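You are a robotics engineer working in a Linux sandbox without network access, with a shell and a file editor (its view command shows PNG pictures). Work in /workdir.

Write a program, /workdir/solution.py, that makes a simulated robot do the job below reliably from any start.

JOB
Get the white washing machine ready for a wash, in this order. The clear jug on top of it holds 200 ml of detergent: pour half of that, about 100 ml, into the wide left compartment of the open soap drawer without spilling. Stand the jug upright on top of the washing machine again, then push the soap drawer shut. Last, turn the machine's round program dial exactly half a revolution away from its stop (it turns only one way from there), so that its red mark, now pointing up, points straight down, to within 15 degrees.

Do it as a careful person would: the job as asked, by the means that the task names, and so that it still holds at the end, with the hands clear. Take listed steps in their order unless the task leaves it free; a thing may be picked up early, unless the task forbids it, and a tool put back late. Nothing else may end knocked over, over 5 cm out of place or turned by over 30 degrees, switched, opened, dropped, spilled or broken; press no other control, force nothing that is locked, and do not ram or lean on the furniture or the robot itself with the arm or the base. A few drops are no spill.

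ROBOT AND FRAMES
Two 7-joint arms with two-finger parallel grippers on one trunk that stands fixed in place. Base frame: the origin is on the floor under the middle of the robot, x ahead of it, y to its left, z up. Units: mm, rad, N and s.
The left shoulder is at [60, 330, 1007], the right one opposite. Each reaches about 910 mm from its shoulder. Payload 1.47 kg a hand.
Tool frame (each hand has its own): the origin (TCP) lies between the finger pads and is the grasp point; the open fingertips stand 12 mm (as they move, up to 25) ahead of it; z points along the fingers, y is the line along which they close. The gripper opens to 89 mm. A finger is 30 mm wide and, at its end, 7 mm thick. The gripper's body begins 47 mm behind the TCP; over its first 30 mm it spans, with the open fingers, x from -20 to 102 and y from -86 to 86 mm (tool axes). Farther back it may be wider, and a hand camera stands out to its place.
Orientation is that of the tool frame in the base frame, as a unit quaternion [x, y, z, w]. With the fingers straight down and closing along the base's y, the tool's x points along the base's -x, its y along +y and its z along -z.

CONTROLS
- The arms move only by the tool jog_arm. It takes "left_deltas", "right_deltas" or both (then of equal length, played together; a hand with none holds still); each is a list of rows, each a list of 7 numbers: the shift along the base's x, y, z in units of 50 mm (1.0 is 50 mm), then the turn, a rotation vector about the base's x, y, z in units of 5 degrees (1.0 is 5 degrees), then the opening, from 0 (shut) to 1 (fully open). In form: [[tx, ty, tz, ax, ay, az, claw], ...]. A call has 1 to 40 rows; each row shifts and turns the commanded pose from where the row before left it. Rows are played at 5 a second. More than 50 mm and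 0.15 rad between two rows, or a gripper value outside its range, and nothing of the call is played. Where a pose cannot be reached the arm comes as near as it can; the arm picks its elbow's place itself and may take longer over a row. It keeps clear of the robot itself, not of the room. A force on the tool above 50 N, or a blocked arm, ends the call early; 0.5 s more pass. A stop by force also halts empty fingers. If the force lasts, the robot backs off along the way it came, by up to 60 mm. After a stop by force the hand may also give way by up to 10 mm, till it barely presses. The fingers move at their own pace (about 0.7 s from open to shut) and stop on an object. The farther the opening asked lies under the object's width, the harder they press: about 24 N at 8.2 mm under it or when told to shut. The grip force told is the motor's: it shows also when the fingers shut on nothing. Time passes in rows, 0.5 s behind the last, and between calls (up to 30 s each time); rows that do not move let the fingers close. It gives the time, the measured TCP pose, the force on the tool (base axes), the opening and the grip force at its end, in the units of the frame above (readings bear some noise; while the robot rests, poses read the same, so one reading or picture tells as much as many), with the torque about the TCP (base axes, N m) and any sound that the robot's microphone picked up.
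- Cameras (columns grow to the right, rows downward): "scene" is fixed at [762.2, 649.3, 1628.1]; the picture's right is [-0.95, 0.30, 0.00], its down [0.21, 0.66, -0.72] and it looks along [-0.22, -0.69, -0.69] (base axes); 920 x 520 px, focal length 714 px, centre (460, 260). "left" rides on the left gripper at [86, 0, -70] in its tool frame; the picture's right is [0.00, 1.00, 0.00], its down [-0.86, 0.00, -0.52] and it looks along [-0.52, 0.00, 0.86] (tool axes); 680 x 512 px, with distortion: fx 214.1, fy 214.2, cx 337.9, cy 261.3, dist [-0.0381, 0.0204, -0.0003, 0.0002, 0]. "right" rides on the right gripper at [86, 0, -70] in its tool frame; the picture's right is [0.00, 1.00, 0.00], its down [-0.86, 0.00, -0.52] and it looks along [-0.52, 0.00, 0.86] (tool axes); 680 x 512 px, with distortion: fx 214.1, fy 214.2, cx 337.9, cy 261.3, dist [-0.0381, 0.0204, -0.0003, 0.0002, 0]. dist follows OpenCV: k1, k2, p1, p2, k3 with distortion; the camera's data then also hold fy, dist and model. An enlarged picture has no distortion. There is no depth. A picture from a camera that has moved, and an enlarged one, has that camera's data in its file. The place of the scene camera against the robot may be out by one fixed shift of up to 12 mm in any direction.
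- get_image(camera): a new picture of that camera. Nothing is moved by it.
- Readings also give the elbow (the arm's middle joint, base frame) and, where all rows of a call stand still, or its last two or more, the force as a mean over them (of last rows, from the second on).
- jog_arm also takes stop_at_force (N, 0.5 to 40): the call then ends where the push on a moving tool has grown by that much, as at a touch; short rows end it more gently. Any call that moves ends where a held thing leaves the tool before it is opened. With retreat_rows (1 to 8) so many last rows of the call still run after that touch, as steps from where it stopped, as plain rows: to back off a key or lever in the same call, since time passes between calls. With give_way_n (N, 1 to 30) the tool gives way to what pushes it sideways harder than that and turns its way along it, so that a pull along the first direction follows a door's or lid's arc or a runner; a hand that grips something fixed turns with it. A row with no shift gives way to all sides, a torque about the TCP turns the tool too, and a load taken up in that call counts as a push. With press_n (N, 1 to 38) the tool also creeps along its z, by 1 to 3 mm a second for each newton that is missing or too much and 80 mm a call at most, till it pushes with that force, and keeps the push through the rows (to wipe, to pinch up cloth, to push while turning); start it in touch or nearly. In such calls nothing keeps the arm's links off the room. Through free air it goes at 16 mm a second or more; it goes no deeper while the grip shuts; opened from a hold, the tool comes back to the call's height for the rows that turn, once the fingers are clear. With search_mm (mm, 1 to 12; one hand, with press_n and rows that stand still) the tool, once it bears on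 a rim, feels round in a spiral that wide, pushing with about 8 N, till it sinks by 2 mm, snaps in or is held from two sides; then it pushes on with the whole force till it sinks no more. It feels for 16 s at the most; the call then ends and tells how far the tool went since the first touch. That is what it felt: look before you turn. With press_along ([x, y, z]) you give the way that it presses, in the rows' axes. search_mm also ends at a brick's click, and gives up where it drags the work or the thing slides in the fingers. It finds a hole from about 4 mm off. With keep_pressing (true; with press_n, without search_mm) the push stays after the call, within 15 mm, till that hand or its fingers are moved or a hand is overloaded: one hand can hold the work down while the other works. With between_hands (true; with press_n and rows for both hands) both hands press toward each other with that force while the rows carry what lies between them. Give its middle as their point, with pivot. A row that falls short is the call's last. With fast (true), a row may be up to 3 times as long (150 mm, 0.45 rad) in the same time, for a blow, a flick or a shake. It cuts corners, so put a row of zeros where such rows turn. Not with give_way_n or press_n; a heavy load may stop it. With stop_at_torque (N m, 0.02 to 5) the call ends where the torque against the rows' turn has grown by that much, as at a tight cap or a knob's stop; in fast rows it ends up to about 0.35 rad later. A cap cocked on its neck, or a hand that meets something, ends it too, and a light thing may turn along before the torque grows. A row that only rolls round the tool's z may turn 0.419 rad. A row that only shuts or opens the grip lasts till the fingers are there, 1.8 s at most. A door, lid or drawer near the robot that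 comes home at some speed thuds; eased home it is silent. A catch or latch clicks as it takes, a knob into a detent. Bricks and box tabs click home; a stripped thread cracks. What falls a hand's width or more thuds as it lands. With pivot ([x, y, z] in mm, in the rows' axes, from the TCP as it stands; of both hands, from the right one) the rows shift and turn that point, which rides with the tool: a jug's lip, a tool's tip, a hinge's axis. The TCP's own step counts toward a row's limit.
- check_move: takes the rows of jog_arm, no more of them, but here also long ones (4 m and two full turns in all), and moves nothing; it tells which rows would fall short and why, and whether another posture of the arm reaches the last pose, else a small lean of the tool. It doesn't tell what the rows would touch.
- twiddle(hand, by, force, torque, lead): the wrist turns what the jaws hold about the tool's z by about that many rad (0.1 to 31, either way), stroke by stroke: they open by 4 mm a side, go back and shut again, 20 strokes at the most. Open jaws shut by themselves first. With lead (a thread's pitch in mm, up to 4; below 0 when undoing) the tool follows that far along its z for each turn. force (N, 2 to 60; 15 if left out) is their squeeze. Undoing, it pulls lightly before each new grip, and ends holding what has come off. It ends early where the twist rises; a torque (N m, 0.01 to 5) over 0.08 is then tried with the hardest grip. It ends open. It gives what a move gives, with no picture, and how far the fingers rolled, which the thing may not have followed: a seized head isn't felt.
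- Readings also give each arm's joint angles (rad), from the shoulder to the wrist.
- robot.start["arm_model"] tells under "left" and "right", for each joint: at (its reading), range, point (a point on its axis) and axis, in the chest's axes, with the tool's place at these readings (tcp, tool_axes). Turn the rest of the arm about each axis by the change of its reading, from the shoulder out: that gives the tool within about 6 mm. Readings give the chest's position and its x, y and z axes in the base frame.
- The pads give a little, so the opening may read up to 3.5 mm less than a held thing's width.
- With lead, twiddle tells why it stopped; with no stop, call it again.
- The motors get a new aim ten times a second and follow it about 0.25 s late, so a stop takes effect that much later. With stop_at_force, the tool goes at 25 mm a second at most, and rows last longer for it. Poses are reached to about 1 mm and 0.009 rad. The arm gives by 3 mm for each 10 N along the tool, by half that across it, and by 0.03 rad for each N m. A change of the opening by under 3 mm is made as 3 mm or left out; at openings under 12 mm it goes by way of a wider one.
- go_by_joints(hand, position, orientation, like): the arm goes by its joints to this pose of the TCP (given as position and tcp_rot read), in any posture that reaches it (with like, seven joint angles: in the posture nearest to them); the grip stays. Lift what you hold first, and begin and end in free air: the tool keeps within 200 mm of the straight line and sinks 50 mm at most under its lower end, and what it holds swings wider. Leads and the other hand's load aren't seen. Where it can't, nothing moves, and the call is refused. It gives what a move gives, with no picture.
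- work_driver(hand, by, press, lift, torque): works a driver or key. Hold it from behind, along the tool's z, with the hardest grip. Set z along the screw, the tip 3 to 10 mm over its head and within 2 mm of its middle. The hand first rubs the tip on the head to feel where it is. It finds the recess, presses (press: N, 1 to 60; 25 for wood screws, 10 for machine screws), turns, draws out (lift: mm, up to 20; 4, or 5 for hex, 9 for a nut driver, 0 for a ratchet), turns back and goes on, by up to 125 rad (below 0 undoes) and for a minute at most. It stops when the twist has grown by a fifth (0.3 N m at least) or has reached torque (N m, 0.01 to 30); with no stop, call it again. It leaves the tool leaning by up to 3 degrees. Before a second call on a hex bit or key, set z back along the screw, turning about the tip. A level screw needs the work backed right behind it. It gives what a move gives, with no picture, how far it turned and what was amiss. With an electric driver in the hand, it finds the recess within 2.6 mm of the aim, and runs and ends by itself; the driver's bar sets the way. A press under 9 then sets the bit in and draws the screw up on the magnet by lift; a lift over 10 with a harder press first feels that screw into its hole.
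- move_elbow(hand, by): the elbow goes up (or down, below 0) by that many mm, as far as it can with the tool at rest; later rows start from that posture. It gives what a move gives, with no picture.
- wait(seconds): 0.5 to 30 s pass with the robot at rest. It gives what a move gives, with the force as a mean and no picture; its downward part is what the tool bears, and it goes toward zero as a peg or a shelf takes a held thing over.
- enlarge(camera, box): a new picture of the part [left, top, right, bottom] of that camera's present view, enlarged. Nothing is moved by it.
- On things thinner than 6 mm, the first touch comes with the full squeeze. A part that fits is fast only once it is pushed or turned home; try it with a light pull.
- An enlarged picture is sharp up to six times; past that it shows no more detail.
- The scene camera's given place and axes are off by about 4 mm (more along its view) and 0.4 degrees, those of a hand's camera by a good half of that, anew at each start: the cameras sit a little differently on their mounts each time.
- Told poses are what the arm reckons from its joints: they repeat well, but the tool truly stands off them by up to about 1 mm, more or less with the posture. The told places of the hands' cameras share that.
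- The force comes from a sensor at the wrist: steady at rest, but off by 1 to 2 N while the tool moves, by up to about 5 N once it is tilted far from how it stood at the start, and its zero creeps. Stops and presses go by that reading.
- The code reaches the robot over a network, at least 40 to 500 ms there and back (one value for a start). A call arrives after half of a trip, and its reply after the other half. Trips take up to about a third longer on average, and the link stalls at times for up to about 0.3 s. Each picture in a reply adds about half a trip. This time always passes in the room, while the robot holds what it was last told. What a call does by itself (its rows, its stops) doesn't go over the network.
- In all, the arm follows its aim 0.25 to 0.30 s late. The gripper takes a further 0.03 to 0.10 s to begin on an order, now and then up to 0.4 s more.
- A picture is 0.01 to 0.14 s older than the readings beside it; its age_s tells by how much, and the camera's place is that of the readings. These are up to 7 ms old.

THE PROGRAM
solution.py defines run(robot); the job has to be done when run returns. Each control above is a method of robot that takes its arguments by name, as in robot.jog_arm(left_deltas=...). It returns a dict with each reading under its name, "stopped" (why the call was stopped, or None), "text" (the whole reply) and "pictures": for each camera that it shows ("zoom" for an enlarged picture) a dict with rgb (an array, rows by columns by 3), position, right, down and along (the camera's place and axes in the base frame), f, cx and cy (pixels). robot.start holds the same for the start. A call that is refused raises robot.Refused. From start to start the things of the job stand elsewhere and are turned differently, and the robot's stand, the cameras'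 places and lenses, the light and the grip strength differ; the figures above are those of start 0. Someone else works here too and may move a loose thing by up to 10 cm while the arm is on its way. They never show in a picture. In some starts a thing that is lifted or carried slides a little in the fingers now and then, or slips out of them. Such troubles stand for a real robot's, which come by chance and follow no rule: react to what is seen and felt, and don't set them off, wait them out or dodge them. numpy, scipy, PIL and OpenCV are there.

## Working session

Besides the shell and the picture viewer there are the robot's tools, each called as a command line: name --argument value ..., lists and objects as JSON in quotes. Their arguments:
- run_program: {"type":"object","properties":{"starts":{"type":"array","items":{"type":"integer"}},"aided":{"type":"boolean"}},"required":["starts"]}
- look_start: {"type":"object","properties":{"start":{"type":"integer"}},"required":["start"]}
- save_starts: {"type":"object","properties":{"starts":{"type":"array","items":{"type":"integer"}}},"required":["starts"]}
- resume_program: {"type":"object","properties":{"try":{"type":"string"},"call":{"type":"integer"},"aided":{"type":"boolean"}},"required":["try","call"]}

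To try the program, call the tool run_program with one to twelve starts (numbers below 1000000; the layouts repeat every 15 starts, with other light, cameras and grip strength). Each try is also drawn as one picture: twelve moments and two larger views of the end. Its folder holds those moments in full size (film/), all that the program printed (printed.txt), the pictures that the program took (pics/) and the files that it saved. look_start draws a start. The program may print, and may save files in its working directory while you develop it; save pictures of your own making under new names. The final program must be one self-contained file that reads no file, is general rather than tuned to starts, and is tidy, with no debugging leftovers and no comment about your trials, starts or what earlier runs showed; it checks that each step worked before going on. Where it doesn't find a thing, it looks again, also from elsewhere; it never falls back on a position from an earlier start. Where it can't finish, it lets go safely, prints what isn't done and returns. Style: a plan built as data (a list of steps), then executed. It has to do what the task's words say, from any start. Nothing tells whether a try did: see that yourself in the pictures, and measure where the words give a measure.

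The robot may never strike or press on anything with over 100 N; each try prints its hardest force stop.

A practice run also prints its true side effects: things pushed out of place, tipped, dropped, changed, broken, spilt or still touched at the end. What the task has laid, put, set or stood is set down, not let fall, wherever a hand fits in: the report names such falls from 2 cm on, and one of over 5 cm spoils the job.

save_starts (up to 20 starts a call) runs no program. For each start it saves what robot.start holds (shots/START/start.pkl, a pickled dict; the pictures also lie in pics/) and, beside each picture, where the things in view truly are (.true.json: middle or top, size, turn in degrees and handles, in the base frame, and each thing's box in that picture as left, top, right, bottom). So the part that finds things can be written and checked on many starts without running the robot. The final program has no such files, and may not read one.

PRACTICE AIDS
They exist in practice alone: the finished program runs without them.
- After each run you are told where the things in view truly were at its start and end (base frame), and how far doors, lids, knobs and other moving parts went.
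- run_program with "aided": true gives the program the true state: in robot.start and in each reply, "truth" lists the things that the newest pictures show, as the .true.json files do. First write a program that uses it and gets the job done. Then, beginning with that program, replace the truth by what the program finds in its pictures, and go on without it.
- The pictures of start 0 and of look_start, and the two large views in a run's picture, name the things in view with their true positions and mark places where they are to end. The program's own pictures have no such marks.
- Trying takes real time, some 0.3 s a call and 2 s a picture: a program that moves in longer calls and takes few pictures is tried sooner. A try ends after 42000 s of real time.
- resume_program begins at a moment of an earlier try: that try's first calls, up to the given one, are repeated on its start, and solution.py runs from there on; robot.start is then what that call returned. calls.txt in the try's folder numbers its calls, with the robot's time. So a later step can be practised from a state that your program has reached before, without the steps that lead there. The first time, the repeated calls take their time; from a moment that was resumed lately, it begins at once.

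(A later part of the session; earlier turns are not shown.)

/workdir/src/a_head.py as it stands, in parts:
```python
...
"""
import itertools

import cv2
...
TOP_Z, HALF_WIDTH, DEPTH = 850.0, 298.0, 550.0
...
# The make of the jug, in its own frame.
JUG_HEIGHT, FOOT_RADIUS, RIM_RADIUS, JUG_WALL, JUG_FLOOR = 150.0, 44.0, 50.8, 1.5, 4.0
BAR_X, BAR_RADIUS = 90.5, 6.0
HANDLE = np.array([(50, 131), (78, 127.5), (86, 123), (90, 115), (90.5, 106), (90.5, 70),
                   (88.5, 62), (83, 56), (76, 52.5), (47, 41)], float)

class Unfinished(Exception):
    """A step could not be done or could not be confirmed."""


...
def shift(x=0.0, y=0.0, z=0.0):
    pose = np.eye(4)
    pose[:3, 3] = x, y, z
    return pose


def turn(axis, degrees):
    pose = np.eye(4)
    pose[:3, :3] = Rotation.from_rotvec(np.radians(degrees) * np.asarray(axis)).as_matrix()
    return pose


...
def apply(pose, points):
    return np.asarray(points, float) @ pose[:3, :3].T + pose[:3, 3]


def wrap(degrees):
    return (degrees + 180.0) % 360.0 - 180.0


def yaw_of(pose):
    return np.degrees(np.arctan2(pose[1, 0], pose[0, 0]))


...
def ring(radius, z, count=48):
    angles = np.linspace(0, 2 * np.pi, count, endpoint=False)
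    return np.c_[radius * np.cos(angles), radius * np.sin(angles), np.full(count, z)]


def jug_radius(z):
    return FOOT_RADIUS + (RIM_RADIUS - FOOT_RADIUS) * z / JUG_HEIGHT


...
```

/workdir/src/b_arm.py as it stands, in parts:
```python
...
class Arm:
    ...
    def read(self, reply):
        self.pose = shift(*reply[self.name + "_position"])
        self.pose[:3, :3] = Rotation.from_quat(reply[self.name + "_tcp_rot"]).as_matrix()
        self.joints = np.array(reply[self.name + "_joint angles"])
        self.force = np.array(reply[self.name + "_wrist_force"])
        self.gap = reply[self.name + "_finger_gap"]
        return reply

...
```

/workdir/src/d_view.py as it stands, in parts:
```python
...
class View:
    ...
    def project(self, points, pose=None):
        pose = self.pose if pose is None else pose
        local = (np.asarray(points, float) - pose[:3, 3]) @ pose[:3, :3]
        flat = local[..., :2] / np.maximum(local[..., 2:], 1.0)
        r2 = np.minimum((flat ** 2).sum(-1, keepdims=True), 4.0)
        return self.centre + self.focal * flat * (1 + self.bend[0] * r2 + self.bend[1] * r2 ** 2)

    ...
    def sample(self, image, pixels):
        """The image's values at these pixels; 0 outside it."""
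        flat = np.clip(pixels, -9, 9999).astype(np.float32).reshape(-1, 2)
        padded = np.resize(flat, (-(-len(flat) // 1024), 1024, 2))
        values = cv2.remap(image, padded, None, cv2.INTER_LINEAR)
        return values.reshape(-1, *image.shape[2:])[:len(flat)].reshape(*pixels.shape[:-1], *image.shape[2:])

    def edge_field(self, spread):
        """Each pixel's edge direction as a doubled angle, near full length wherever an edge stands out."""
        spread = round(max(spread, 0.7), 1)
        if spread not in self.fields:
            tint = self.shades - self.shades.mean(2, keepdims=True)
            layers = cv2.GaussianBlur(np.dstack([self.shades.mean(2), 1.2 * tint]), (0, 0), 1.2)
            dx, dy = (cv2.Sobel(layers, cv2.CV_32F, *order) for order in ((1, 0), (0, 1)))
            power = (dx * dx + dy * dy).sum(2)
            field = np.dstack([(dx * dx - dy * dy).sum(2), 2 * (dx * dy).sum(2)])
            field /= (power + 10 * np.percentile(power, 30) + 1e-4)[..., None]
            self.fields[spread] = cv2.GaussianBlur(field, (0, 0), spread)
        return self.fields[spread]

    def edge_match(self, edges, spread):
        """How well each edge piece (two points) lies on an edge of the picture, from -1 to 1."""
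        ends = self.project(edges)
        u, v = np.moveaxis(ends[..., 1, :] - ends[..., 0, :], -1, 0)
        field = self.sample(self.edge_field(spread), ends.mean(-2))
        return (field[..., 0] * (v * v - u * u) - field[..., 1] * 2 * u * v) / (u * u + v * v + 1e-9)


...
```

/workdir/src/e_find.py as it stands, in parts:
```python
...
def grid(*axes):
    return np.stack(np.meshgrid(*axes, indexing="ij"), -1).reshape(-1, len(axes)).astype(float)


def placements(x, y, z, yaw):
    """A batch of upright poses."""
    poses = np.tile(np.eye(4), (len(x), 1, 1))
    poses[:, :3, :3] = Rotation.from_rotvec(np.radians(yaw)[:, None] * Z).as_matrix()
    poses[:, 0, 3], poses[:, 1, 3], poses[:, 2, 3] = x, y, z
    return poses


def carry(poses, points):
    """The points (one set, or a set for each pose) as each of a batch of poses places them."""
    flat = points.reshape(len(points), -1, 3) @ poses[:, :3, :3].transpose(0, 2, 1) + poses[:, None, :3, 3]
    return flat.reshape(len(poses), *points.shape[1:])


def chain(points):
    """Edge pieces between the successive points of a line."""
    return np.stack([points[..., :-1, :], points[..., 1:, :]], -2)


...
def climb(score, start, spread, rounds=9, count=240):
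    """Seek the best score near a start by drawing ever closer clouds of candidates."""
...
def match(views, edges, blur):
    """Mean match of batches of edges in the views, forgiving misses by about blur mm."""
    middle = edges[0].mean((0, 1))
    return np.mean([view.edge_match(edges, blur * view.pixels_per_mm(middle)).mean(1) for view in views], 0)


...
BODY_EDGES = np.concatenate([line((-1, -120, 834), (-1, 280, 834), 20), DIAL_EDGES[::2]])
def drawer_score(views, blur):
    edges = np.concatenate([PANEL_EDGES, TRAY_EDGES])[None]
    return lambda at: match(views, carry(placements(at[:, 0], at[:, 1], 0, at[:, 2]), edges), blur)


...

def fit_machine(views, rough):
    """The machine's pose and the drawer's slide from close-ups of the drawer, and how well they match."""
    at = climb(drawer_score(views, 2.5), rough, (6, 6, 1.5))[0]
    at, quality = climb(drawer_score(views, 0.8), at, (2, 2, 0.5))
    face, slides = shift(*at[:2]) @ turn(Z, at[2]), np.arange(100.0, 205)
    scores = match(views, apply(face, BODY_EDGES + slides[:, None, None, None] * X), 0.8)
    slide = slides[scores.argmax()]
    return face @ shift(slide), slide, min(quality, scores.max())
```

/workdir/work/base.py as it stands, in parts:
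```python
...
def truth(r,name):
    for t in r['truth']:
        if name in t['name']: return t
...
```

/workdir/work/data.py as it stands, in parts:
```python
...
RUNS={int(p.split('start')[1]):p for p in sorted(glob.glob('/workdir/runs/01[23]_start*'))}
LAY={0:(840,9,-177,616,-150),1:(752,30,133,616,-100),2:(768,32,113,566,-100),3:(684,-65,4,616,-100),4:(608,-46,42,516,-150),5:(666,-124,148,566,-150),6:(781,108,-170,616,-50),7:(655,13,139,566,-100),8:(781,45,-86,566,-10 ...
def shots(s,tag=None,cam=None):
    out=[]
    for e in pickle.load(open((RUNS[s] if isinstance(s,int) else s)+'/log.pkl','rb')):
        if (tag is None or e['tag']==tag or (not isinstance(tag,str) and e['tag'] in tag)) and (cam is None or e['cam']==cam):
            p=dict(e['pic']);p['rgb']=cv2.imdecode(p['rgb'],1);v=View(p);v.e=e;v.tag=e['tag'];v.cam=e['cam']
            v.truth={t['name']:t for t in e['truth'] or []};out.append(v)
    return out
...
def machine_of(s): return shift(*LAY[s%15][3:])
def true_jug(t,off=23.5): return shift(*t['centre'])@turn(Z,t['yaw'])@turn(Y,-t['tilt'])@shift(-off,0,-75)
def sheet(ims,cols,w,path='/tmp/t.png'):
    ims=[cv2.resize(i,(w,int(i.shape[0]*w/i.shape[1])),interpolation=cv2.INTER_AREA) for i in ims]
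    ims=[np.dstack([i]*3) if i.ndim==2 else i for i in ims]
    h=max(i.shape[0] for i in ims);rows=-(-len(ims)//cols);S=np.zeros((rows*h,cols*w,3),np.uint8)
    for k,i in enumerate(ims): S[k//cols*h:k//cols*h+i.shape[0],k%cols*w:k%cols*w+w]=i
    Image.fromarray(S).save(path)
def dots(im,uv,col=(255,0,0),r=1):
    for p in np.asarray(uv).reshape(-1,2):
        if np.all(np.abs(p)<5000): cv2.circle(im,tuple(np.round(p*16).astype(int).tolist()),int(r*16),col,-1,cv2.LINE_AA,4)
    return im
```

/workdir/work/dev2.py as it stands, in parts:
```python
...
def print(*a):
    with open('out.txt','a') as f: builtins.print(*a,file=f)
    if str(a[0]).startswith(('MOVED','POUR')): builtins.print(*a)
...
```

```bash
cd /workdir; python3 - <<'E'
s=open('src/e_find.py').read()
i=s.index('def fit_machine')
s=s[:i]+'''def fit_machine(view, rough):
    """The machine's (x, y, yaw) and the drawer's slide from a close-up, and how well they match it."""
    at = climb(drawer_score([view], 2.5), rough, (6, 6, 1.5))[0]
    at, quality = climb(drawer_score([view], 0.8), at, (2, 2, 0.5))
    face, slides = shift(*at[:2]) @ turn(Z, at[2]), np.arange(100.0, 205)
    scores = match([view], apply(face, BODY_EDGES + slides[:, None, None, None] * X), 1.0)
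    slide = slides[scores.argmax()]
    return np.array([*apply(face, slide * X)[:2], at[2], slide]), quality, scores.max()


def top_shade(view, machine):
    """The colour of the machine's bare top in this view."""
    pixels = view.project(apply(machine, grid(np.arange(20, 300, 12), np.arange(-270, 280, 12), [TOP_Z])))
    shades = view.sample(view.shades, pixels[((pixels > 1) & (pixels < view.size - 2)).all(1)])
    shades = shades[shades.mean(1) >= np.percentile(shades.mean(1), 40)] if len(shades) > 20 else view.shades
    return np.median(shades.reshape(-1, 3), 0)


def colour_parts(shades):
    """Brightness, blue against red, and green against both."""
    red, green, blue = np.moveaxis(shades, -1, 0)
    return (red + green + blue) / 3, blue - red, green - (red + blue) / 2


def detergent_map(view, white):
    """How like the detergent, seen through the jug, each pixel is beside a white surface."""
    light, blue, green = colour_parts(cv2.GaussianBlur(view.shades, (0, 0), 1.0) - white)
    return np.exp(-((light + 0.85) / 0.35) ** 4 - ((blue - 0.2) / 0.16) ** 4 - ((green + 0.05) / 0.1) ** 4)


def arcs(radius, z, angles):
    radius, z, angles = np.broadcast_arrays(radius, z, angles)
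    return np.stack([radius * np.cos(angles), radius * np.sin(angles), z], -1)


def jug_edges(view, poses, levels):
    """The edges that a view shows of a batch of jugs: (vessel, detergent, handle)."""
    eye = np.einsum("nji,nj->ni", poses[:, :3, :3], view.pose[:3, 3] - poses[:, :3, 3])
    toward = np.arctan2(eye[:, 1], eye[:, 0])[:, None]
    reach, full = np.hypot(eye[:, 0], eye[:, 1])[:, None], np.linspace(-np.pi, np.pi, 33)

    def graze(inset):
        return np.arccos(np.clip((jug_radius(eye[:, 2:]) - inset) / reach, -1, 1))

    def flanks(inset, heights):
        return [chain(arcs(jug_radius(heights) - inset, heights, toward + side * graze(inset))) for side in (1, -1)]

    def front(inset, z):
        return chain(arcs(jug_radius(z) - inset, z, toward + graze(inset) * np.linspace(-1, 1, 13)))

    surface = arcs(1.0, 0.0, toward + full)
    slope = -(surface * poses[:, None, 2, :3]).sum(-1) / poses[:, 2:3, 2]
    heights = levels[:, None] + slope * (jug_radius(levels[:, None]) - JUG_WALL)
    vessel = [chain(arcs(RIM_RADIUS, JUG_HEIGHT, toward + full)), *flanks(0.0, np.linspace(45, 145, 13))]
    detergent = [chain(arcs(jug_radius(heights) - JUG_WALL, heights, toward + full)), front(JUG_WALL, JUG_FLOOR),
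                 *flanks(JUG_WALL, JUG_FLOOR + (levels[:, None] - JUG_FLOOR) * np.linspace(0, 1, 4))]
    across = np.cross(np.gradient(HANDLE, axis=0), HANDLE - eye[:, None])
    across *= BAR_RADIUS / np.linalg.norm(across, axis=-1, keepdims=True)
    handle = [chain(HANDLE + across), chain(HANDLE - across)]
    return [carry(poses, np.concatenate(part, 1)) for part in (vessel, detergent, handle)]


def jug_score(views, poses, levels, blur, weights=(1, 1, 1)):
    scores = [[match([view], edges, blur) for edges in jug_edges(view, poses, levels)] for view in views]
    return np.average(np.mean(scores, 0), 0, weights)


def spot_jug(views, machine):
    """Rough place of the jug's foot, sought all over the machine's top, and how sure it is."""
    places = apply(machine, grid(np.arange(30, DEPTH - 30, 6), np.arange(30 - HALF_WIDTH, HALF_WIDTH - 30, 6), [TOP_Z]))
    inside = np.vstack([ring(radius, z, 8) for radius in (15, 34) for z in (10, 22)])
    scores = []
    for view in views:
        likeness = detergent_map(view, top_shade(view, machine))
        within, around = (view.sample(likeness, view.project(places[:, None] + points)).mean(1)
                          for points in (inside, ring(66, 0, 16)))
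        scores.append(within - around)
    scores = np.mean(scores, 0)
    return places[scores.argmax()], scores.max()


def fit_jug(views, place, level):
    """The standing jug near a rough place: its pose, its level, and how well body and handle match."""
    def score(blur, weights):
        return lambda at: jug_score(views, placements(at[:, 0], at[:, 1], TOP_Z, at[:, 2]), at[:, 3], blur, weights)

    at = climb(score(2.5, (1, 2, 0)), (*place[:2], 0, level), (7, 7, 0, 5), 7)[0]
    at = climb(score(1.0, (1, 2, 0)), at, (2, 2, 0, 2), 6)[0]
    turned = grid(at[:1], at[1:2], np.arange(-180, 180, 1.5), at[3:])
    at = climb(score(0.6, (1, 1.5, 1)), turned[score(1.2, (0, 0, 1))(turned).argmax()], (1, 1, 1.5, 1), 6)[0]
    body, handle = (score(0.8, weights)(at[None])[0] for weights in ((1, 1, 0), (0, 0, 1)))
    return shift(*at[:2], TOP_Z) @ turn(Z, at[2]), at[3], body, handle
'''
open('src/e_find.py','w').write(s)
s=open('src/a_head.py').read()
i=s.index('HANDLE = ');j=s.index('class Unfinished')
s=s[:i]+'''HANDLE = np.array([(x, 0, z) for x, z in (
    (53, 130.5), (61, 129.7), (69, 128.7), (78, 127.5), (86, 123), (90, 115), (90.5, 106), (90.5, 97), (90.5, 88),
    (90.5, 79), (90.5, 70), (88.5, 62), (83, 56), (76, 52.5), (67, 49), (58, 45.4), (50, 42.2))])


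'''+s[j:]
open('src/a_head.py','w').write(s)
E
cat > work/t_jug.py <<'E'
exec(open('/workdir/work/data.py').read())
ims=[]
for s in sorted(RUNS):
    T=machine_of(s);W=shots(s,'survey');C=shots(s,'survey_drawer');r=np.array([T[0,3]-164,T[1,3],0])
    F=[fit_machine(v,r) for v in C];print(s,*[(f[0]-(T[0,3],T[1,3],0,160)).round(1) for f in F],[(round(float(f[1]),2),round(float(f[2]),2)) for f in F],'wrong',np.round(fit_machine(C[0],r+(0,44,0))[1:],2))
    V=shots(s,'survey_top');t=time.time();p,q=spot_jug(V,T);x,y,yaw=LAY[s][:3]
    C=shots(s,'survey_jug');print('   spot',p[:2]-(x,y),round(float(q),2),end=' ')
    for v in ([C[0]],[C[1]],C):
        J,l,b,h=fit_jug(v,p,38);print('|',(J[:2,3]-(x,y)).round(1),round(wrap(yaw_of(J)-yaw)),round(l,1),round(b,2),round(h,2),end=' ')
    print(round(time.time()-t,1))
    if s in(3,5,10):
        for v in C:
            J,l,b,h=fit_jug([v],p,38);im=v.rgb.copy()
            for e,c in zip(jug_edges(v,J[None],np.array([l])),((255,0,0),(0,255,0),(255,0,255))): dots(im,v.project(e.mean(-2)),c,1.5)
            ims.append(im)
sheet(ims,3,560)
E
python3 work/t_jug.py
```

```text
1 [-0.8  2.3 -0.1  0. ] [ 1.3  1.6 -0.3  2. ] [(0.76, 0.76), (0.9, 0.3)] wrong [0.51 0.52]
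   spot [-4. -2.] 0.69 | [-9.   5.7] 2 40.1 0.66 0.71 | [2.7 2.6] -3 37.1 0.66 0.53 | [-1.3  2.4] 1 38.5 0.52 0.53 2.4
2 [ 2.3  3.9 -0.3  2. ] [6.6 4.2 0.  4. ] [(0.7, 0.74), (0.84, 0.3)] wrong [0.46 0.51]
   spot [-4.  2.] 0.73 | [-2.3  7.7] 1 38.7 0.62 0.61 | [9.8 9.9] 3 36.2 0.61 0.52 | [0.5 6.4] 0 40.6 0.48 0.49 2.2
3 [ 4.1  0.5 -0.6  3. ] [ 0.2  0.5 -0.5  1. ] [(0.84, 0.76), (0.83, 0.3)] wrong [0.51 0.42]
   spot [-8.  3.] 0.71 | [2.3 4.2] 2 38.3 0.76 0.56 | [1.9 1.9] -1 37.7 0.68 0.46 | [3.3 2.7] -1 37.0 0.71 0.41 2.3
4 [ 2.3 -0.1 -0.3  4. ] [-0.7  3.9 -0.2  2. ] [(0.84, 0.8), (0.73, 0.45)] wrong [0.52 0.46]
   spot [4. 6.] 0.7 | [0.6 3.6] 3 39.0 0.71 0.53 | [-1.9  6. ] 0 38.7 0.65 0.48 | [-0.9  4.8] 1 39.0 0.64 0.5 2.3
5 [ 2.4 -3.9 -0.4  4. ] [ 2.4 -0.6 -0.3  2. ] [(0.87, 0.85), (0.77, 0.3)] wrong [0.55 0.53]
   spot [26.  0.] 0.61 | [ 2.2 -3.6] -1 37.2 0.64 0.77 | [1.6 2.1] 1 37.9 0.58 0.47 | [-0.   0.9] 1 39.5 0.55 0.59 2.5
6 [ 1.   1.1 -0.1  3. ] [0.2 0.6 0.2 1. ] [(0.87, 0.82), (0.88, 0.3)] wrong [0.52 0.57]
   spot [21.  6.] 0.75 | [-3.2  2.3] -1 37.9 0.66 0.69 | [-5.7  0.3] 1 38.8 0.61 0.61 | [-3.3  2.1] -1 37.5 0.64 0.55 2.4
7 [-0.2 -0.9 -0.5  3. ] [-3.9 -3.8 -0.  -1. ] [(0.78, 0.76), (0.73, 0.29)] wrong [0.47 0.53]
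   spot [-5. -3.] 0.7 | [-3.5  4.3] 1 38.7 0.63 0.63 | [-8.5 -2.5] 5 37.8 0.59 0.59 | [-1.9 -0. ] -1 33.7 0.49 0.49 2.3
8 [-1.4  0.6 -0.5  2. ] [-1.   3.5 -0.6  2. ] [(0.76, 0.78), (0.82, 0.3)] wrong [0.49 0.49]
   spot [19.  1.] 0.7 | [-3.9  0.8] -4 37.7 0.66 0.51 | [-1.4  1.3] -4 37.6 0.64 0.77 | [-3.   0.8] -4 38.0 0.63 0.63 2.3
9 [ 0.2 -4.2 -0.5  3. ] [-1.4 -2.4  0.  -1. ] [(0.8, 0.82), (0.76, 0.3)] wrong [0.43 0.52]
   spot [-1. -1.] 0.74 | [ 1.2 -1.2] -1 37.7 0.59 0.5 | [-5.7 -1.7] 4 38.3 0.61 0.44 | [-4.8 -1.3] -2 38.2 0.51 0.48 2.1
10 [-2.   4.1 -0.3  1. ] [ 2.7  0.3 -0.3  1. ] [(0.77, 0.76), (0.89, 0.31)] wrong [0.47 0.51]
   spot [ 4. -4.] 0.67 | [-6.   7.9] 3 38.3 0.65 0.59 | [2.9 1.4] 0 37.4 0.73 0.61 | [2.9 2.4] -1 33.6 0.5 0.52 2.1
11 [ 2.7 -0.1 -0.6  3. ] [ 3.9 -1.8 -0.4  2. ] [(0.84, 0.79), (0.74, 0.29)] wrong [0.84 0.79]
   spot [27.  0.] 0.75 | [3.7 2.8] 4 37.4 0.69 0.62 | [ 6.  -0.6] 1 37.7 0.59 0.47 | [4.9 1.5] -1 37.0 0.61 0.48 2.3
12 [-1.3  0.3 -0.4  3. ] [ 6.2  1.  -0.5  4. ] [(0.84, 0.82), (0.71, 0.28)] wrong [0.52 0.51]
   spot [22. -1.] 0.71 | [-2.9  3.2] -1 37.6 0.67 0.51 | [ 8.2 -1.5] 1 39.5 0.49 0.65 | [ 9.4 -1.3] -1 30.5 0.4 0.5 2.4
13 [ 0.7  1.3 -0.4  3. ] [ 2.   1.6 -0.2  1. ] [(0.82, 0.81), (0.86, 0.3)] wrong [0.53 0.48]
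   spot [22.  3.] 0.72 | [1.9 2.1] 0 38.0 0.76 0.35 | [3.3 0.3] -1 38.2 0.71 0.45 | [3.5 1.5] -1 37.3 0.72 0.38 2.3
14 [ 2.  -3.1 -0.6  4. ] [-0.7 -4.8 -0.1  1. ] [(0.73, 0.74), (0.74, 0.27)] wrong [0.42 0.47]
   spot [14. -1.] 0.7 | [2.1 0.3] 7 37.9 0.57 0.39 | [-0.2 -0.7] 1 37.2 0.58 0.5 | [1. 0.] 0 37.6 0.56 0.41 2.2
```

View /tmp/t.png

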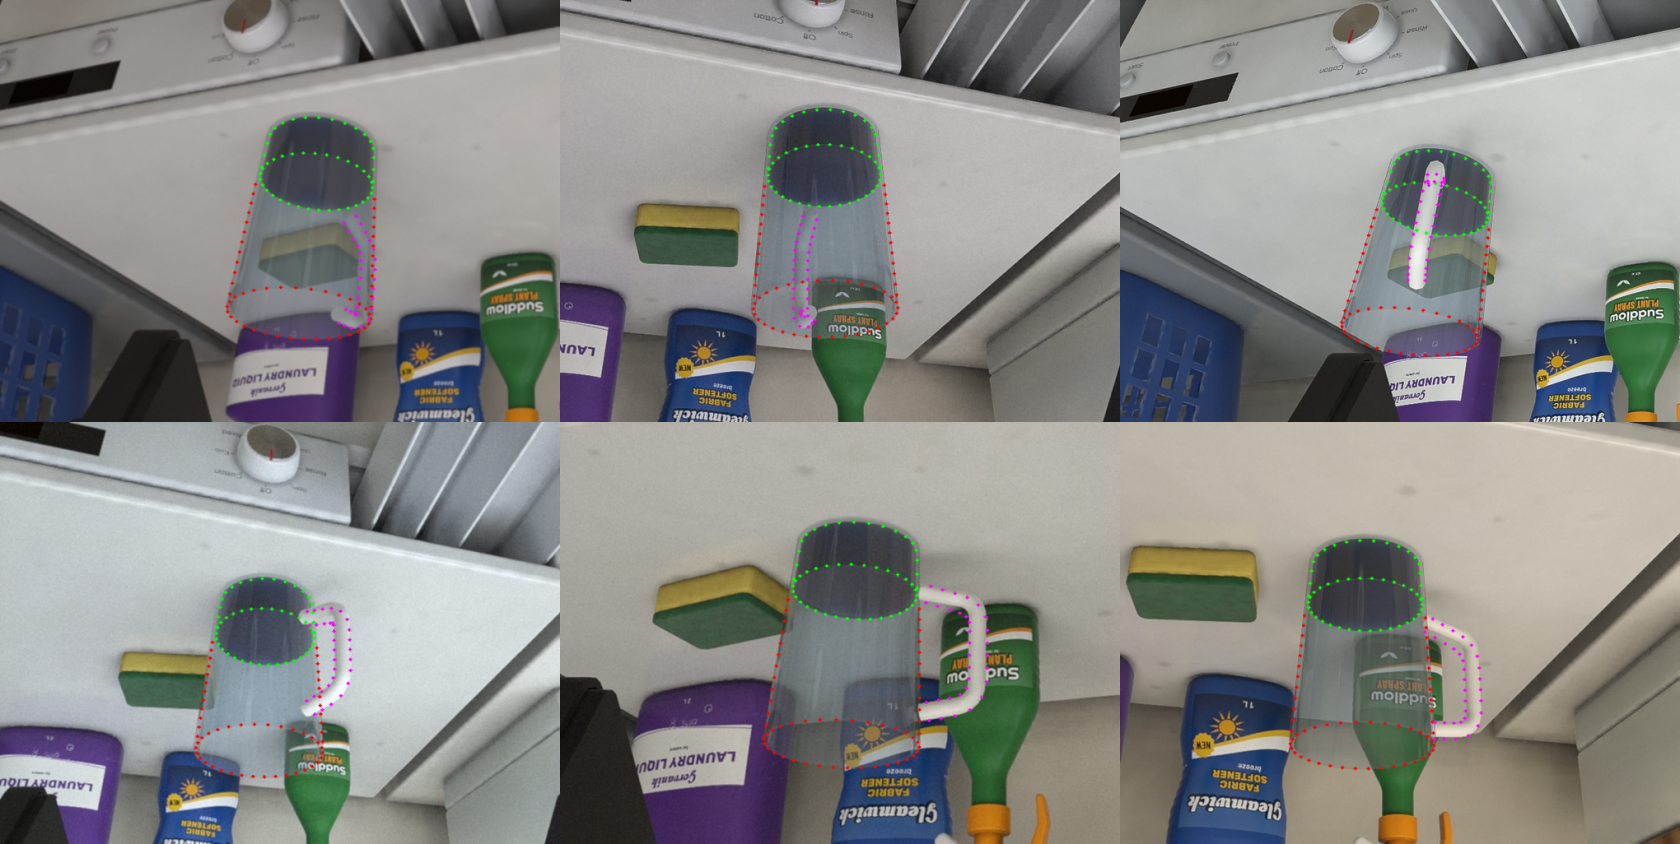

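```bash
cd /workdir; cat > work/t_level.py <<'E'
exec(open('/workdir/work/data.py').read())
import re
def vol(l):
    r0,r1=jug_radius(JUG_FLOOR)-JUG_WALL,jug_radius(l)-JUG_WALL;return np.pi*(l-JUG_FLOOR)*(r0*r0+r0*r1+r1*r1)/3000
def stand(v,J,l,sp=6):
    def sc(blur,w): return lambda at:jug_score([v],placements(at[:,0],at[:,1],at[:,2],at[:,3]),at[:,4],blur,w)
    at=climb(sc(2.5,(1,2,0.5)),(*J[:3,3],yaw_of(J),l),(sp,sp,sp,3,4),9)[0]
    at=climb(sc(1.0,(1,2,0.5)),at,(2,2,2,2,2),9)[0]
    at,q=climb(sc(0.4,(1,3,0.5)),at,(.7,.7,.7,1,.7),9)
    return at,q
if __name__=='__main__':
  for s in sorted(RUNS):
    out=open(RUNS[s]+'/out.txt').read();P=re.findall(r'POUR \S+ ml (\d+)',out);tm=re.findall(r'tmax.*tilt (\d+)/',out)
    o=[]
    for tags,l in ((('survey_jug','scene_jug','jug_high','jug_near'),38),(('scene_jug2','stood'),20)):
        for v in shots(s,tags):
            if 'water jug' not in v.truth: continue
            at,q=stand(v,true_jug(v.truth['water jug']),l,10 if v.cam=='scene' else 4);o.append(f"{vol(at[4]):.0f}({q:.2f})")
        o.append('|')
    print(s,*o,'force',P,'tilts',tm)
E
python3 work/t_level.py; python3 - <<'E'
exec(open('/workdir/work/data.py').read())
P=grid(np.arange(-49.5,50,1),np.arange(-49.5,50,1),np.arange(4.25,150,.5));P=P[np.hypot(P[:,0],P[:,1])<jug_radius(P[:,2])-1.5]
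for t in range(70,89,1):
    up=np.array([np.sin(np.radians(t)),0,np.cos(np.radians(t))]);print(t,round(((P-(-49.3,0,150))@up<0).sum()*.5/1000),end='; ')
E
```

```text
1 205(0.72) 201(0.77) 202(0.77) 187(0.56) 186(0.61) | 101(0.60) 114(0.75) | force ['57', '115'] tilts ['77', '81']
2 203(0.68) 200(0.75) 201(0.61) 191(0.53) 194(0.60) | 68(0.59) 74(0.60) | force ['30', '105'] tilts ['77', '83']
70 205; 71 188; 72 171; 73 155; 74 140; 75 125; 76 110; 77 96; 78 83; 79 71; 80 59; 81 47; 82 37; 83 27; 84 19; 85 11; 86 5; 87 1; 88 0; Traceback (most recent call last):
  File "/workdir/work/t_level.py", line 13, in <module>
    out=open(RUNS[s]+'/out.txt').read();P=re.findall(r'POUR \S+ ml (\d+)',out);tm=re.findall(r'tmax.*tilt (\d+)/',out)
        ~~~~^^^^^^^^^^^^^^^^^^^^
FileNotFoundError: [Errno 2] No such file or directory: '/workdir/runs/012_start3/out.txt'
```

```bash
cd /workdir; cp runs/012_start3/printed.txt runs/012_start3/out.txt; cp runs/012_start4/printed.txt runs/012_start4/out.txt; python3 work/t_level.py
```

```text
1 205(0.72) 201(0.77) 202(0.77) 187(0.56) 186(0.61) | 101(0.60) 114(0.75) | force ['57', '115'] tilts ['77', '81']
2 203(0.68) 200(0.75) 201(0.61) 191(0.53) 194(0.60) | 68(0.59) 74(0.60) | force ['30', '105'] tilts ['77', '83']
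3 199(0.79) 203(0.74) 198(0.70) 187(0.64) 197(0.64) | 74(0.63) 88(0.62) | force ['38', '119'] tilts ['77', '82']
4 210(0.76) 205(0.73) 199(0.72) 189(0.63) 199(0.69) | 85(0.66) 97(0.75) | force ['66', '87', '98'] tilts ['77', '80', '81']
5 202(0.71) 203(0.67) 192(0.78) 187(0.55) 189(0.58) | 69(0.55) 93(0.78) | force ['27', '108'] tilts ['77', '83']
6 201(0.70) 204(0.67) 198(0.80) 186(0.61) 194(0.67) | 80(0.62) 90(0.81) | force ['42', '111'] tilts ['77', '82']
7 209(0.66) 201(0.72) 209(0.77) 192(0.55) 198(0.62) | 69(0.62) 91(0.74) | force ['85', '103'] tilts ['79', '80']
8 198(0.73) 199(0.77) 194(0.77) 191(0.62) 197(0.63) | 79(0.61) 80(0.76) | force ['29', '108'] tilts ['77', '83']
9 203(0.68) 201(0.73) 197(0.60) 189(0.55) 196(0.61) | 65(0.65) 82(0.60) | force ['29', '111'] tilts ['77', '84']
10 204(0.76) 198(0.80) 196(0.82) 185(0.54) 191(0.57) | 70(0.62) 92(0.80) | force ['42', '121'] tilts ['77', '83']
11 199(0.78) 201(0.70) 215(0.77) 193(0.58) 197(0.65) | 55(0.67) 66(0.79) | force ['35', '88', '116'] tilts ['77', '83', '84']
12 197(0.75) 202(0.72) 198(0.70) 190(0.52) 201(0.54) | 78(0.53) 85(0.71) | force ['35', '120'] tilts ['77', '83']
13 203(0.77) 204(0.77) 201(0.83) 193(0.62) 188(0.62) | 104(0.62) 129(0.69) | force ['55', '106'] tilts ['77', '81']
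14 203(0.65) 198(0.72) 199(0.64) 187(0.51) 196(0.57) | 79(0.59) 87(0.58) | force ['40', '115'] tilts ['77', '83']
```

```bash
cd /workdir; cat > work/v1.py <<'E'
exec(open('/workdir/work/t_level.py').read().split("if __name__")[0])
ims=[]
for s in (5,13):
    for tag,l in (('jug_near',38),('stood',20),('scene_jug2',20)):
        v=shots(s,tag)[0];at,q=stand(v,true_jug(v.truth['water jug']),l,10 if v.cam=='scene' else 4);im=v.rgb.copy()
        J=shift(*at[:3])@turn(Z,at[3]);print(s,tag,at[:3]-true_jug(v.truth['water jug'])[:3,3],at[4])
        for e,c in zip(jug_edges(v,J[None],at[4:]),((255,0,0),(0,255,0),(255,0,255))): dots(im,v.project(e.mean(-2)),c,1.2)
        if v.cam=='scene': im=im[:,115:805]
        ims.append(im)
sheet(ims,3,660)
E
python3 work/v1.py
```

```text
5 jug_near [ 2.7   2.7  -0.25] 35.933093463182736
5 stood [ 3.51  2.6  -0.57] 15.90599684343224
5 scene_jug2 [ 12.5  -16.48 -12.01] 19.909479292075034
13 jug_near [ 2.32  4.13 -4.15] 35.84232578070533
13 stood [-0.26  1.09 -1.42] 21.81642986545512
13 scene_jug2 [4.65 8.73 0.92] 25.964786504335738
```

View /tmp/t.png

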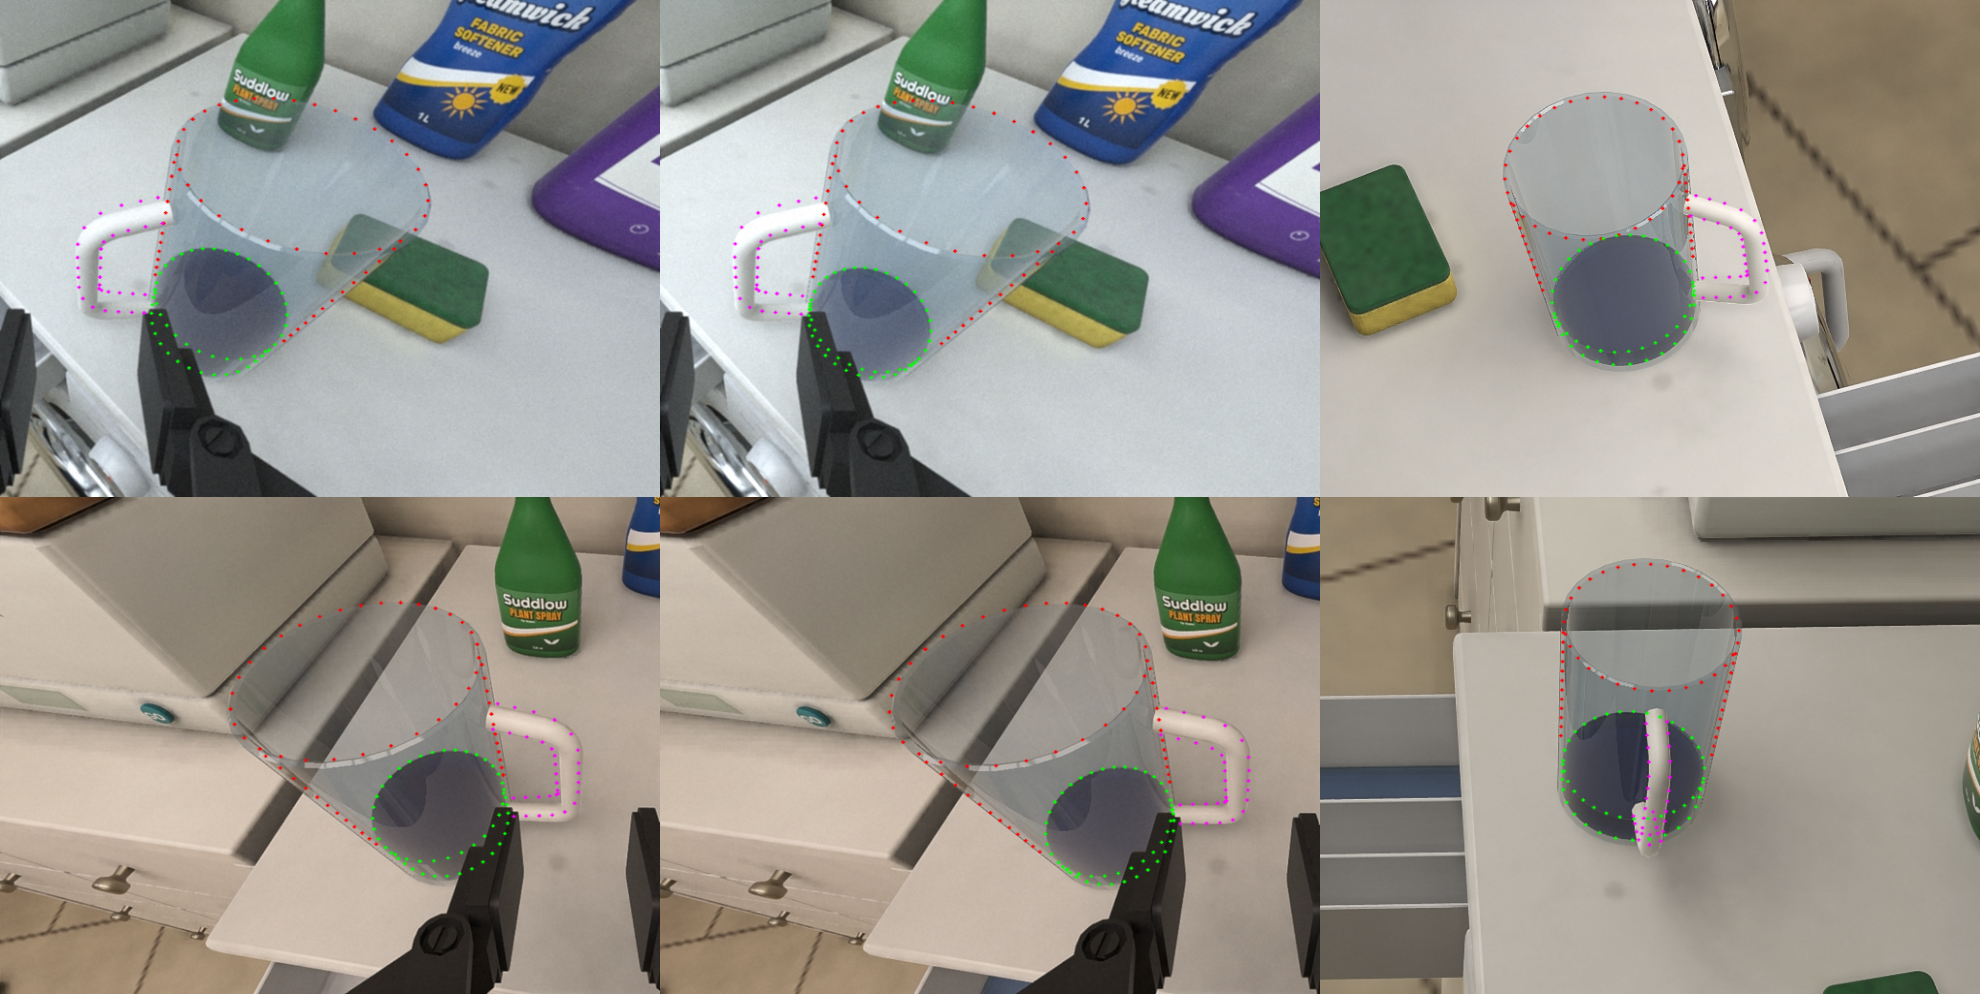

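```bash
cd /workdir; python3 - <<'E'
s=open('src/d_view.py').read()
i=s.index('    def edge_field');j=s.index('    def edge_match')
s=s[:i]+'''    @functools.cached_property
    def crests(self):
        """Thin edges, each pixel with its direction as a doubled angle; faint ones count nearly in full."""
        tint = self.shades - self.shades.mean(2, keepdims=True)
        layers = cv2.GaussianBlur(np.dstack([self.shades.mean(2), 1.2 * tint]), (0, 0), 1.3)
        dx, dy = (cv2.Sobel(layers, cv2.CV_32F, *order) for order in ((1, 0), (0, 1)))
        power = (dx * dx + dy * dy).sum(2)
        field = np.dstack([(dx * dx - dy * dy).sum(2), 2 * (dx * dy).sum(2)])
        angle = np.arctan2(field[..., 1], field[..., 0]) / 2
        across = np.dstack([np.cos(angle), np.sin(angle)])
        pixels = np.dstack(np.meshgrid(*map(np.arange, self.size)))
        crest = power >= np.maximum(self.sample(power, pixels + across), self.sample(power, pixels - across))
        return field * (crest / (power + 14 * np.percentile(power, 30) + 1e-4))[..., None]

    def edge_field(self, spread):
        """The thin edges spread over so many pixels, at their full height."""
        spread = round(max(spread, 1.0), 1)
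        if spread not in self.fields:
            self.fields[spread] = cv2.GaussianBlur(self.crests, (0, 0), spread) * (2.5 * spread)
        return self.fields[spread]

'''+s[j:]
open('src/d_view.py','w').write(s)
s=open('src/a_head.py').read()
s=s.replace("import itertools\n","import functools\nimport itertools\n")
open('src/a_head.py','w').write(s)
E
python3 - <<'E'
exec(open('/workdir/work/data.py').read())
v=shots(5,'jug_near')[0];print(v.truth['water jug'])
ims=[]
for s,tag in ((5,'jug_mouth'),(13,'up1'),(9,'t58'),(9,'survey_jug'),(13,'scene_jug2'),(10,'back')):
    v=shots(s,tag)[0];c=np.linalg.norm(v.crests,axis=2);im=v.rgb.copy();im=(im*(1-c[...,None])+c[...,None]*(255,0,0)).astype(np.uint8)
    if v.cam=='scene': im=im[:,115:805]
    ims.append(im)
sheet(ims,3,660)
E
```

```text
{'name': 'water jug', 'centre': [645.0, -111.0, 925.0], 'size': [150.0, 101.0, 150.0], 'yaw': 148.0, 'tilt': 0, 'foot_top_z': [850.0, 1000.0]}
```

View /tmp/t.png

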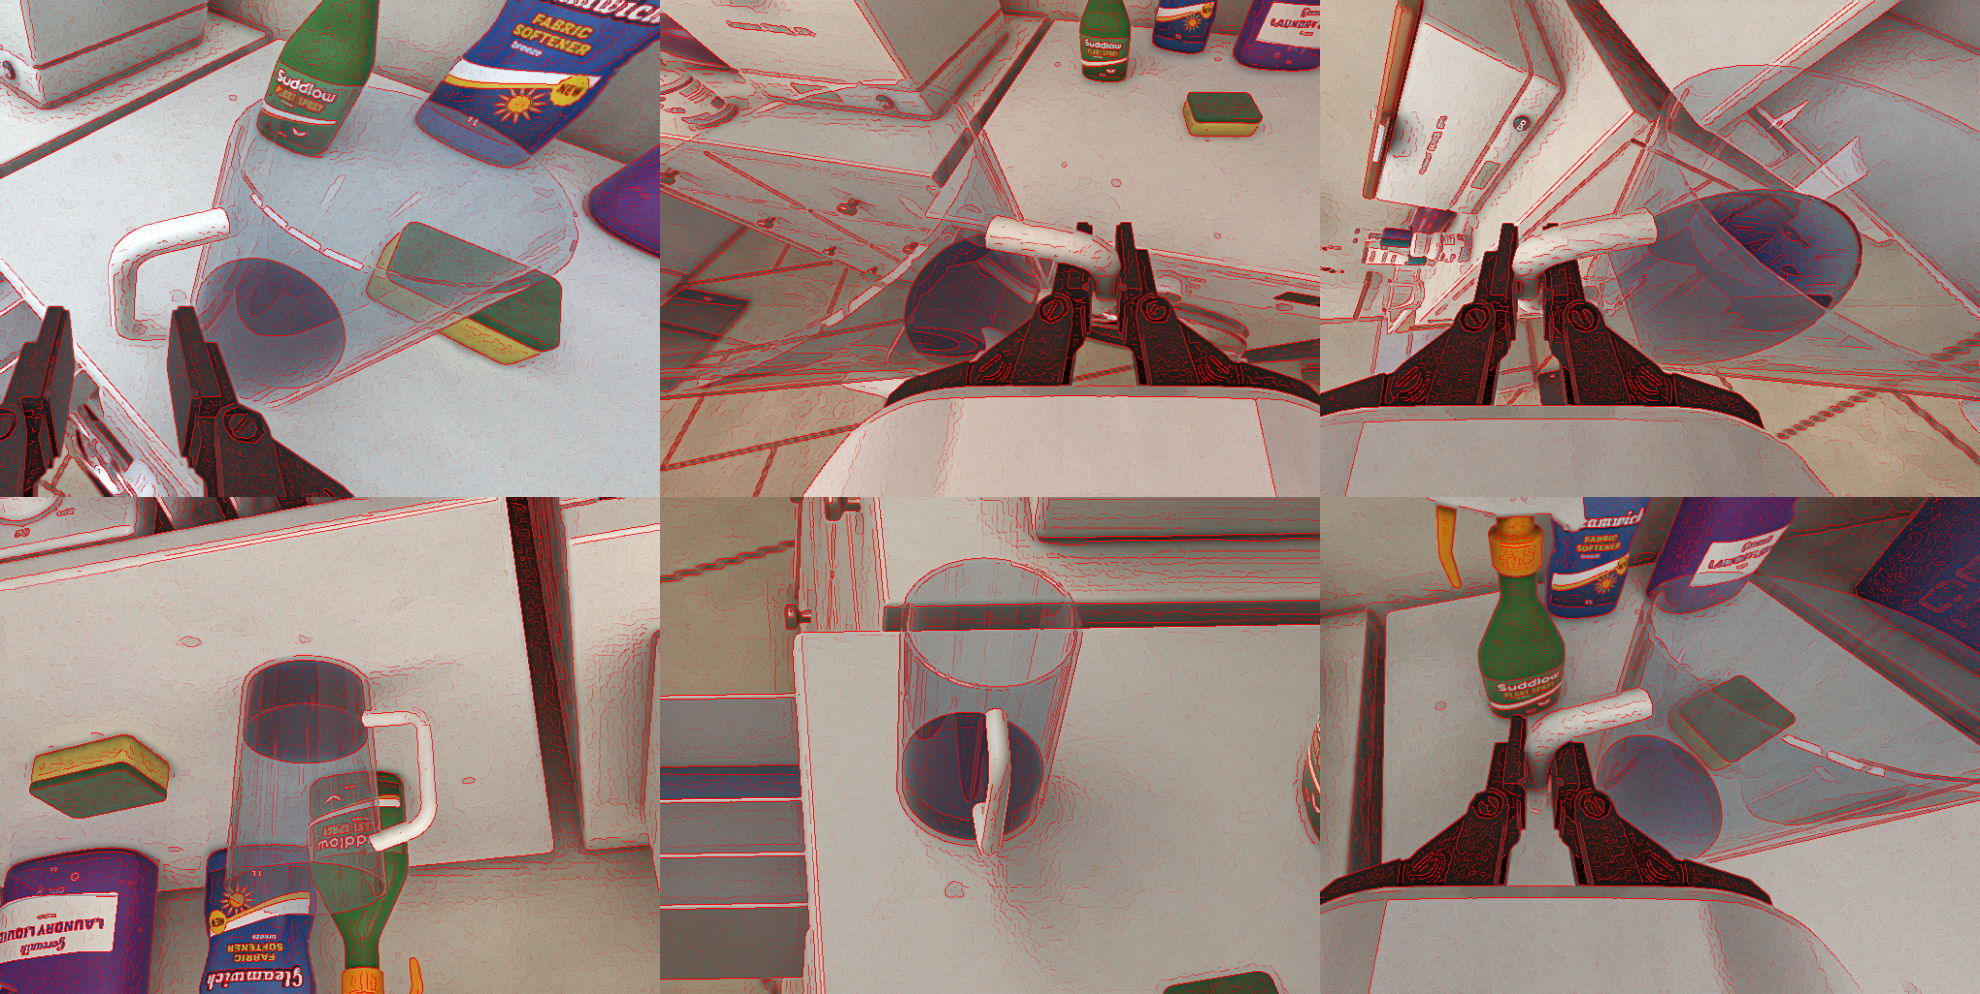

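```bash
cd /workdir; python3 - <<'E'
s=open('src/a_head.py').read()
s=s.replace("JUG_HEIGHT, FOOT_RADIUS, RIM_RADIUS, JUG_WALL, JUG_FLOOR = 150.0, 44.0, 50.8, 1.5, 4.0","JUG_HEIGHT, FOOT_RADIUS, RIM_RADIUS, JUG_WALL, JUG_FLOOR = 150.0, 45.0, 50.5, 2.8, 4.0")
open('src/a_head.py','w').write(s)
s=open('src/e_find.py').read()
s=s.replace("*flanks(0.0, np.linspace(45, 145, 13))]","front(0.0, 0.0), *flanks(0.0, np.linspace(5, 145, 15))]")
open('src/e_find.py','w').write(s)
E
cat > work/cal_jug.py <<'E'
exec(open('/workdir/work/data.py').read())
G=globals()
V=[]
for s in sorted(RUNS):
    for v in shots(s,('survey_jug','scene_jug','jug_high','jug_near','jug_mouth')):
        if 'water jug' in v.truth:
            J=true_jug(v.truth['water jug']);v.at=np.array([*J[:3,3],yaw_of(J),0,0]);v.s=s;v.crests;v.shades=None;V.append(v)
def P(at):
    p=placements(at[:,0],at[:,1],at[:,2],at[:,3]);p[:,:3,:3]=Rotation.from_rotvec(np.radians(np.c_[at[:,4:6],0*at[:,0]])).as_matrix()@p[:,:3,:3];return p
LEVEL=38.4
def sc(v,blur,w=(1,1.5,0.6)): return lambda at:jug_score([v],P(at),np.full(len(at),LEVEL),blur,w)-0.01*(at[:,4:6]**2).sum(1)
for v in V:
    sp=10 if v.cam=='scene' else 4
    v.at=climb(sc(v,2.5),v.at,(sp,sp,sp,3,.1,.1),8)[0];v.at=climb(sc(v,1.0),v.at,(2,2,2,2,.2,.2),6)[0];v.fields={}
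def total(w,blur=0.5): return np.mean([jug_score([v],P(v.at[None]),np.array([LEVEL]),blur,w)[0] for v in V])
for it in range(5):
    for name,w in (('FOOT_RADIUS',(1,0,0)),('JUG_WALL',(0,1,0)),('JUG_FLOOR',(0,1,0)),('LEVEL',(0,1,0)),('BAR_RADIUS',(0,0,1))):
        x0=G[name];w0=JUG_WALL;ds=np.arange(-1.2,1.21,.2);S=[]
        for d in ds:
            G[name]=x0+d;S.append(total(w))
        G[name]=x0+ds[np.argmax(S)]
        if name=='FOOT_RADIUS': JUG_WALL=w0+0.8*(FOOT_RADIUS-x0)
    for k in range(len(HANDLE)):
        t=np.gradient(HANDLE,axis=0)[k];n=np.array([t[2],0,-t[0]])/np.linalg.norm(t);x0=HANDLE[k].copy();ds=np.arange(-1.5,1.6,.5);S=[]
        for d in ds:
            HANDLE[k]=x0+d*n;S.append(total((0,0,1),0.5))
        HANDLE[k]=x0+ds[np.argmax(S)]*n
    for v in V: v.at=climb(sc(v,0.5),v.at,(1,1,1,1,.2,.2),7,160)[0]
    print(it,[round(float(G[n]),2) for n in('FOOT_RADIUS','JUG_WALL','JUG_FLOOR','LEVEL','BAR_RADIUS')],[round(float(total(w)),3) for w in np.eye(3)],flush=True)
print(HANDLE[:,::2].round(1).tolist())
for tag in ('survey_jug','scene_jug','jug_high','jug_near','jug_mouth'):
    D=np.array([apply(np.linalg.inv(P(v.at[None])[0]),v.truth['water jug']['centre']) for v in V if v.tag==tag]);print(tag,D.mean(0),D.std(0))
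# rim radius by azimuth, and radial profile by height
for az in range(0,181,15):
    S=[]
    for r in np.arange(48,56,.5):
        E=np.concatenate([chain(arcs(r,150,np.radians(sg*az+np.array([-6,-2,2,6])))) for sg in(1,-1)])
        S.append(np.mean([match([v],apply(P(v.at[None])[0],E)[None],0.5)[0] for v in V]))
    print(az,48+.5*np.argmax(S),round(float(max(S)),2),end='; ')
r0,r1=jug_radius(JUG_FLOOR)-JUG_WALL,jug_radius(LEVEL)-JUG_WALL;print('vol',np.pi*(LEVEL-JUG_FLOOR)*(r0*r0+r0*r1+r1*r1)/3000)
E
timeout 570 python3 work/cal_jug.py
```

```text
0 [45.2, 2.96, 3.6, 38.4, 5.8] [0.5, 0.603, 0.479]
1 [45.2, 2.96, 3.6, 38.2, 5.8] [0.506, 0.605, 0.491]
2 [45.2, 2.96, 3.4, 38.2, 5.8] [0.508, 0.606, 0.507]
3 [45.2, 2.96, 3.4, 38.2, 5.8] [0.509, 0.606, 0.508]
4 [45.2, 2.96, 3.4, 38.2, 5.8] [0.509, 0.606, 0.513]
[[53.0, 130.0], [61.0, 129.2], [69.0, 128.2], [78.0, 127.5], [86.7, 123.7], [90.0, 115.0], [90.5, 106.0], [90.0, 97.0], [90.0, 88.0], [90.5, 79.0], [90.0, 70.1], [88.5, 62.1], [85.0, 53.8], [77.3, 49.2], [67.8, 46.6], [58.6, 43.5], [50.2, 41.2]]
survey_jug [21.67 -1.61 73.26] [2.82 4.01 2.29]
scene_jug [21.26  1.33 66.73] [6.24 7.15 6.47]
jug_high [24.18  0.55 73.64] [1.82 1.82 1.63]
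jug_near [23.78  0.36 73.51] [1.7  1.88 1.48]
jug_mouth [23.82  0.42 73.59] [1.61 1.57 1.67]
0 50.0 0.43; 15 50.0 0.52; 30 50.5 0.48; 45 50.5 0.57; 60 50.5 0.56; 75 50.5 0.54; 90 50.0 0.51; 105 50.5 0.53; 120 50.5 0.51; 135 50.5 0.55; 150 50.5 0.53; 165 50.5 0.59; 180 50.5 0.6; vol 201.9245700270422
```

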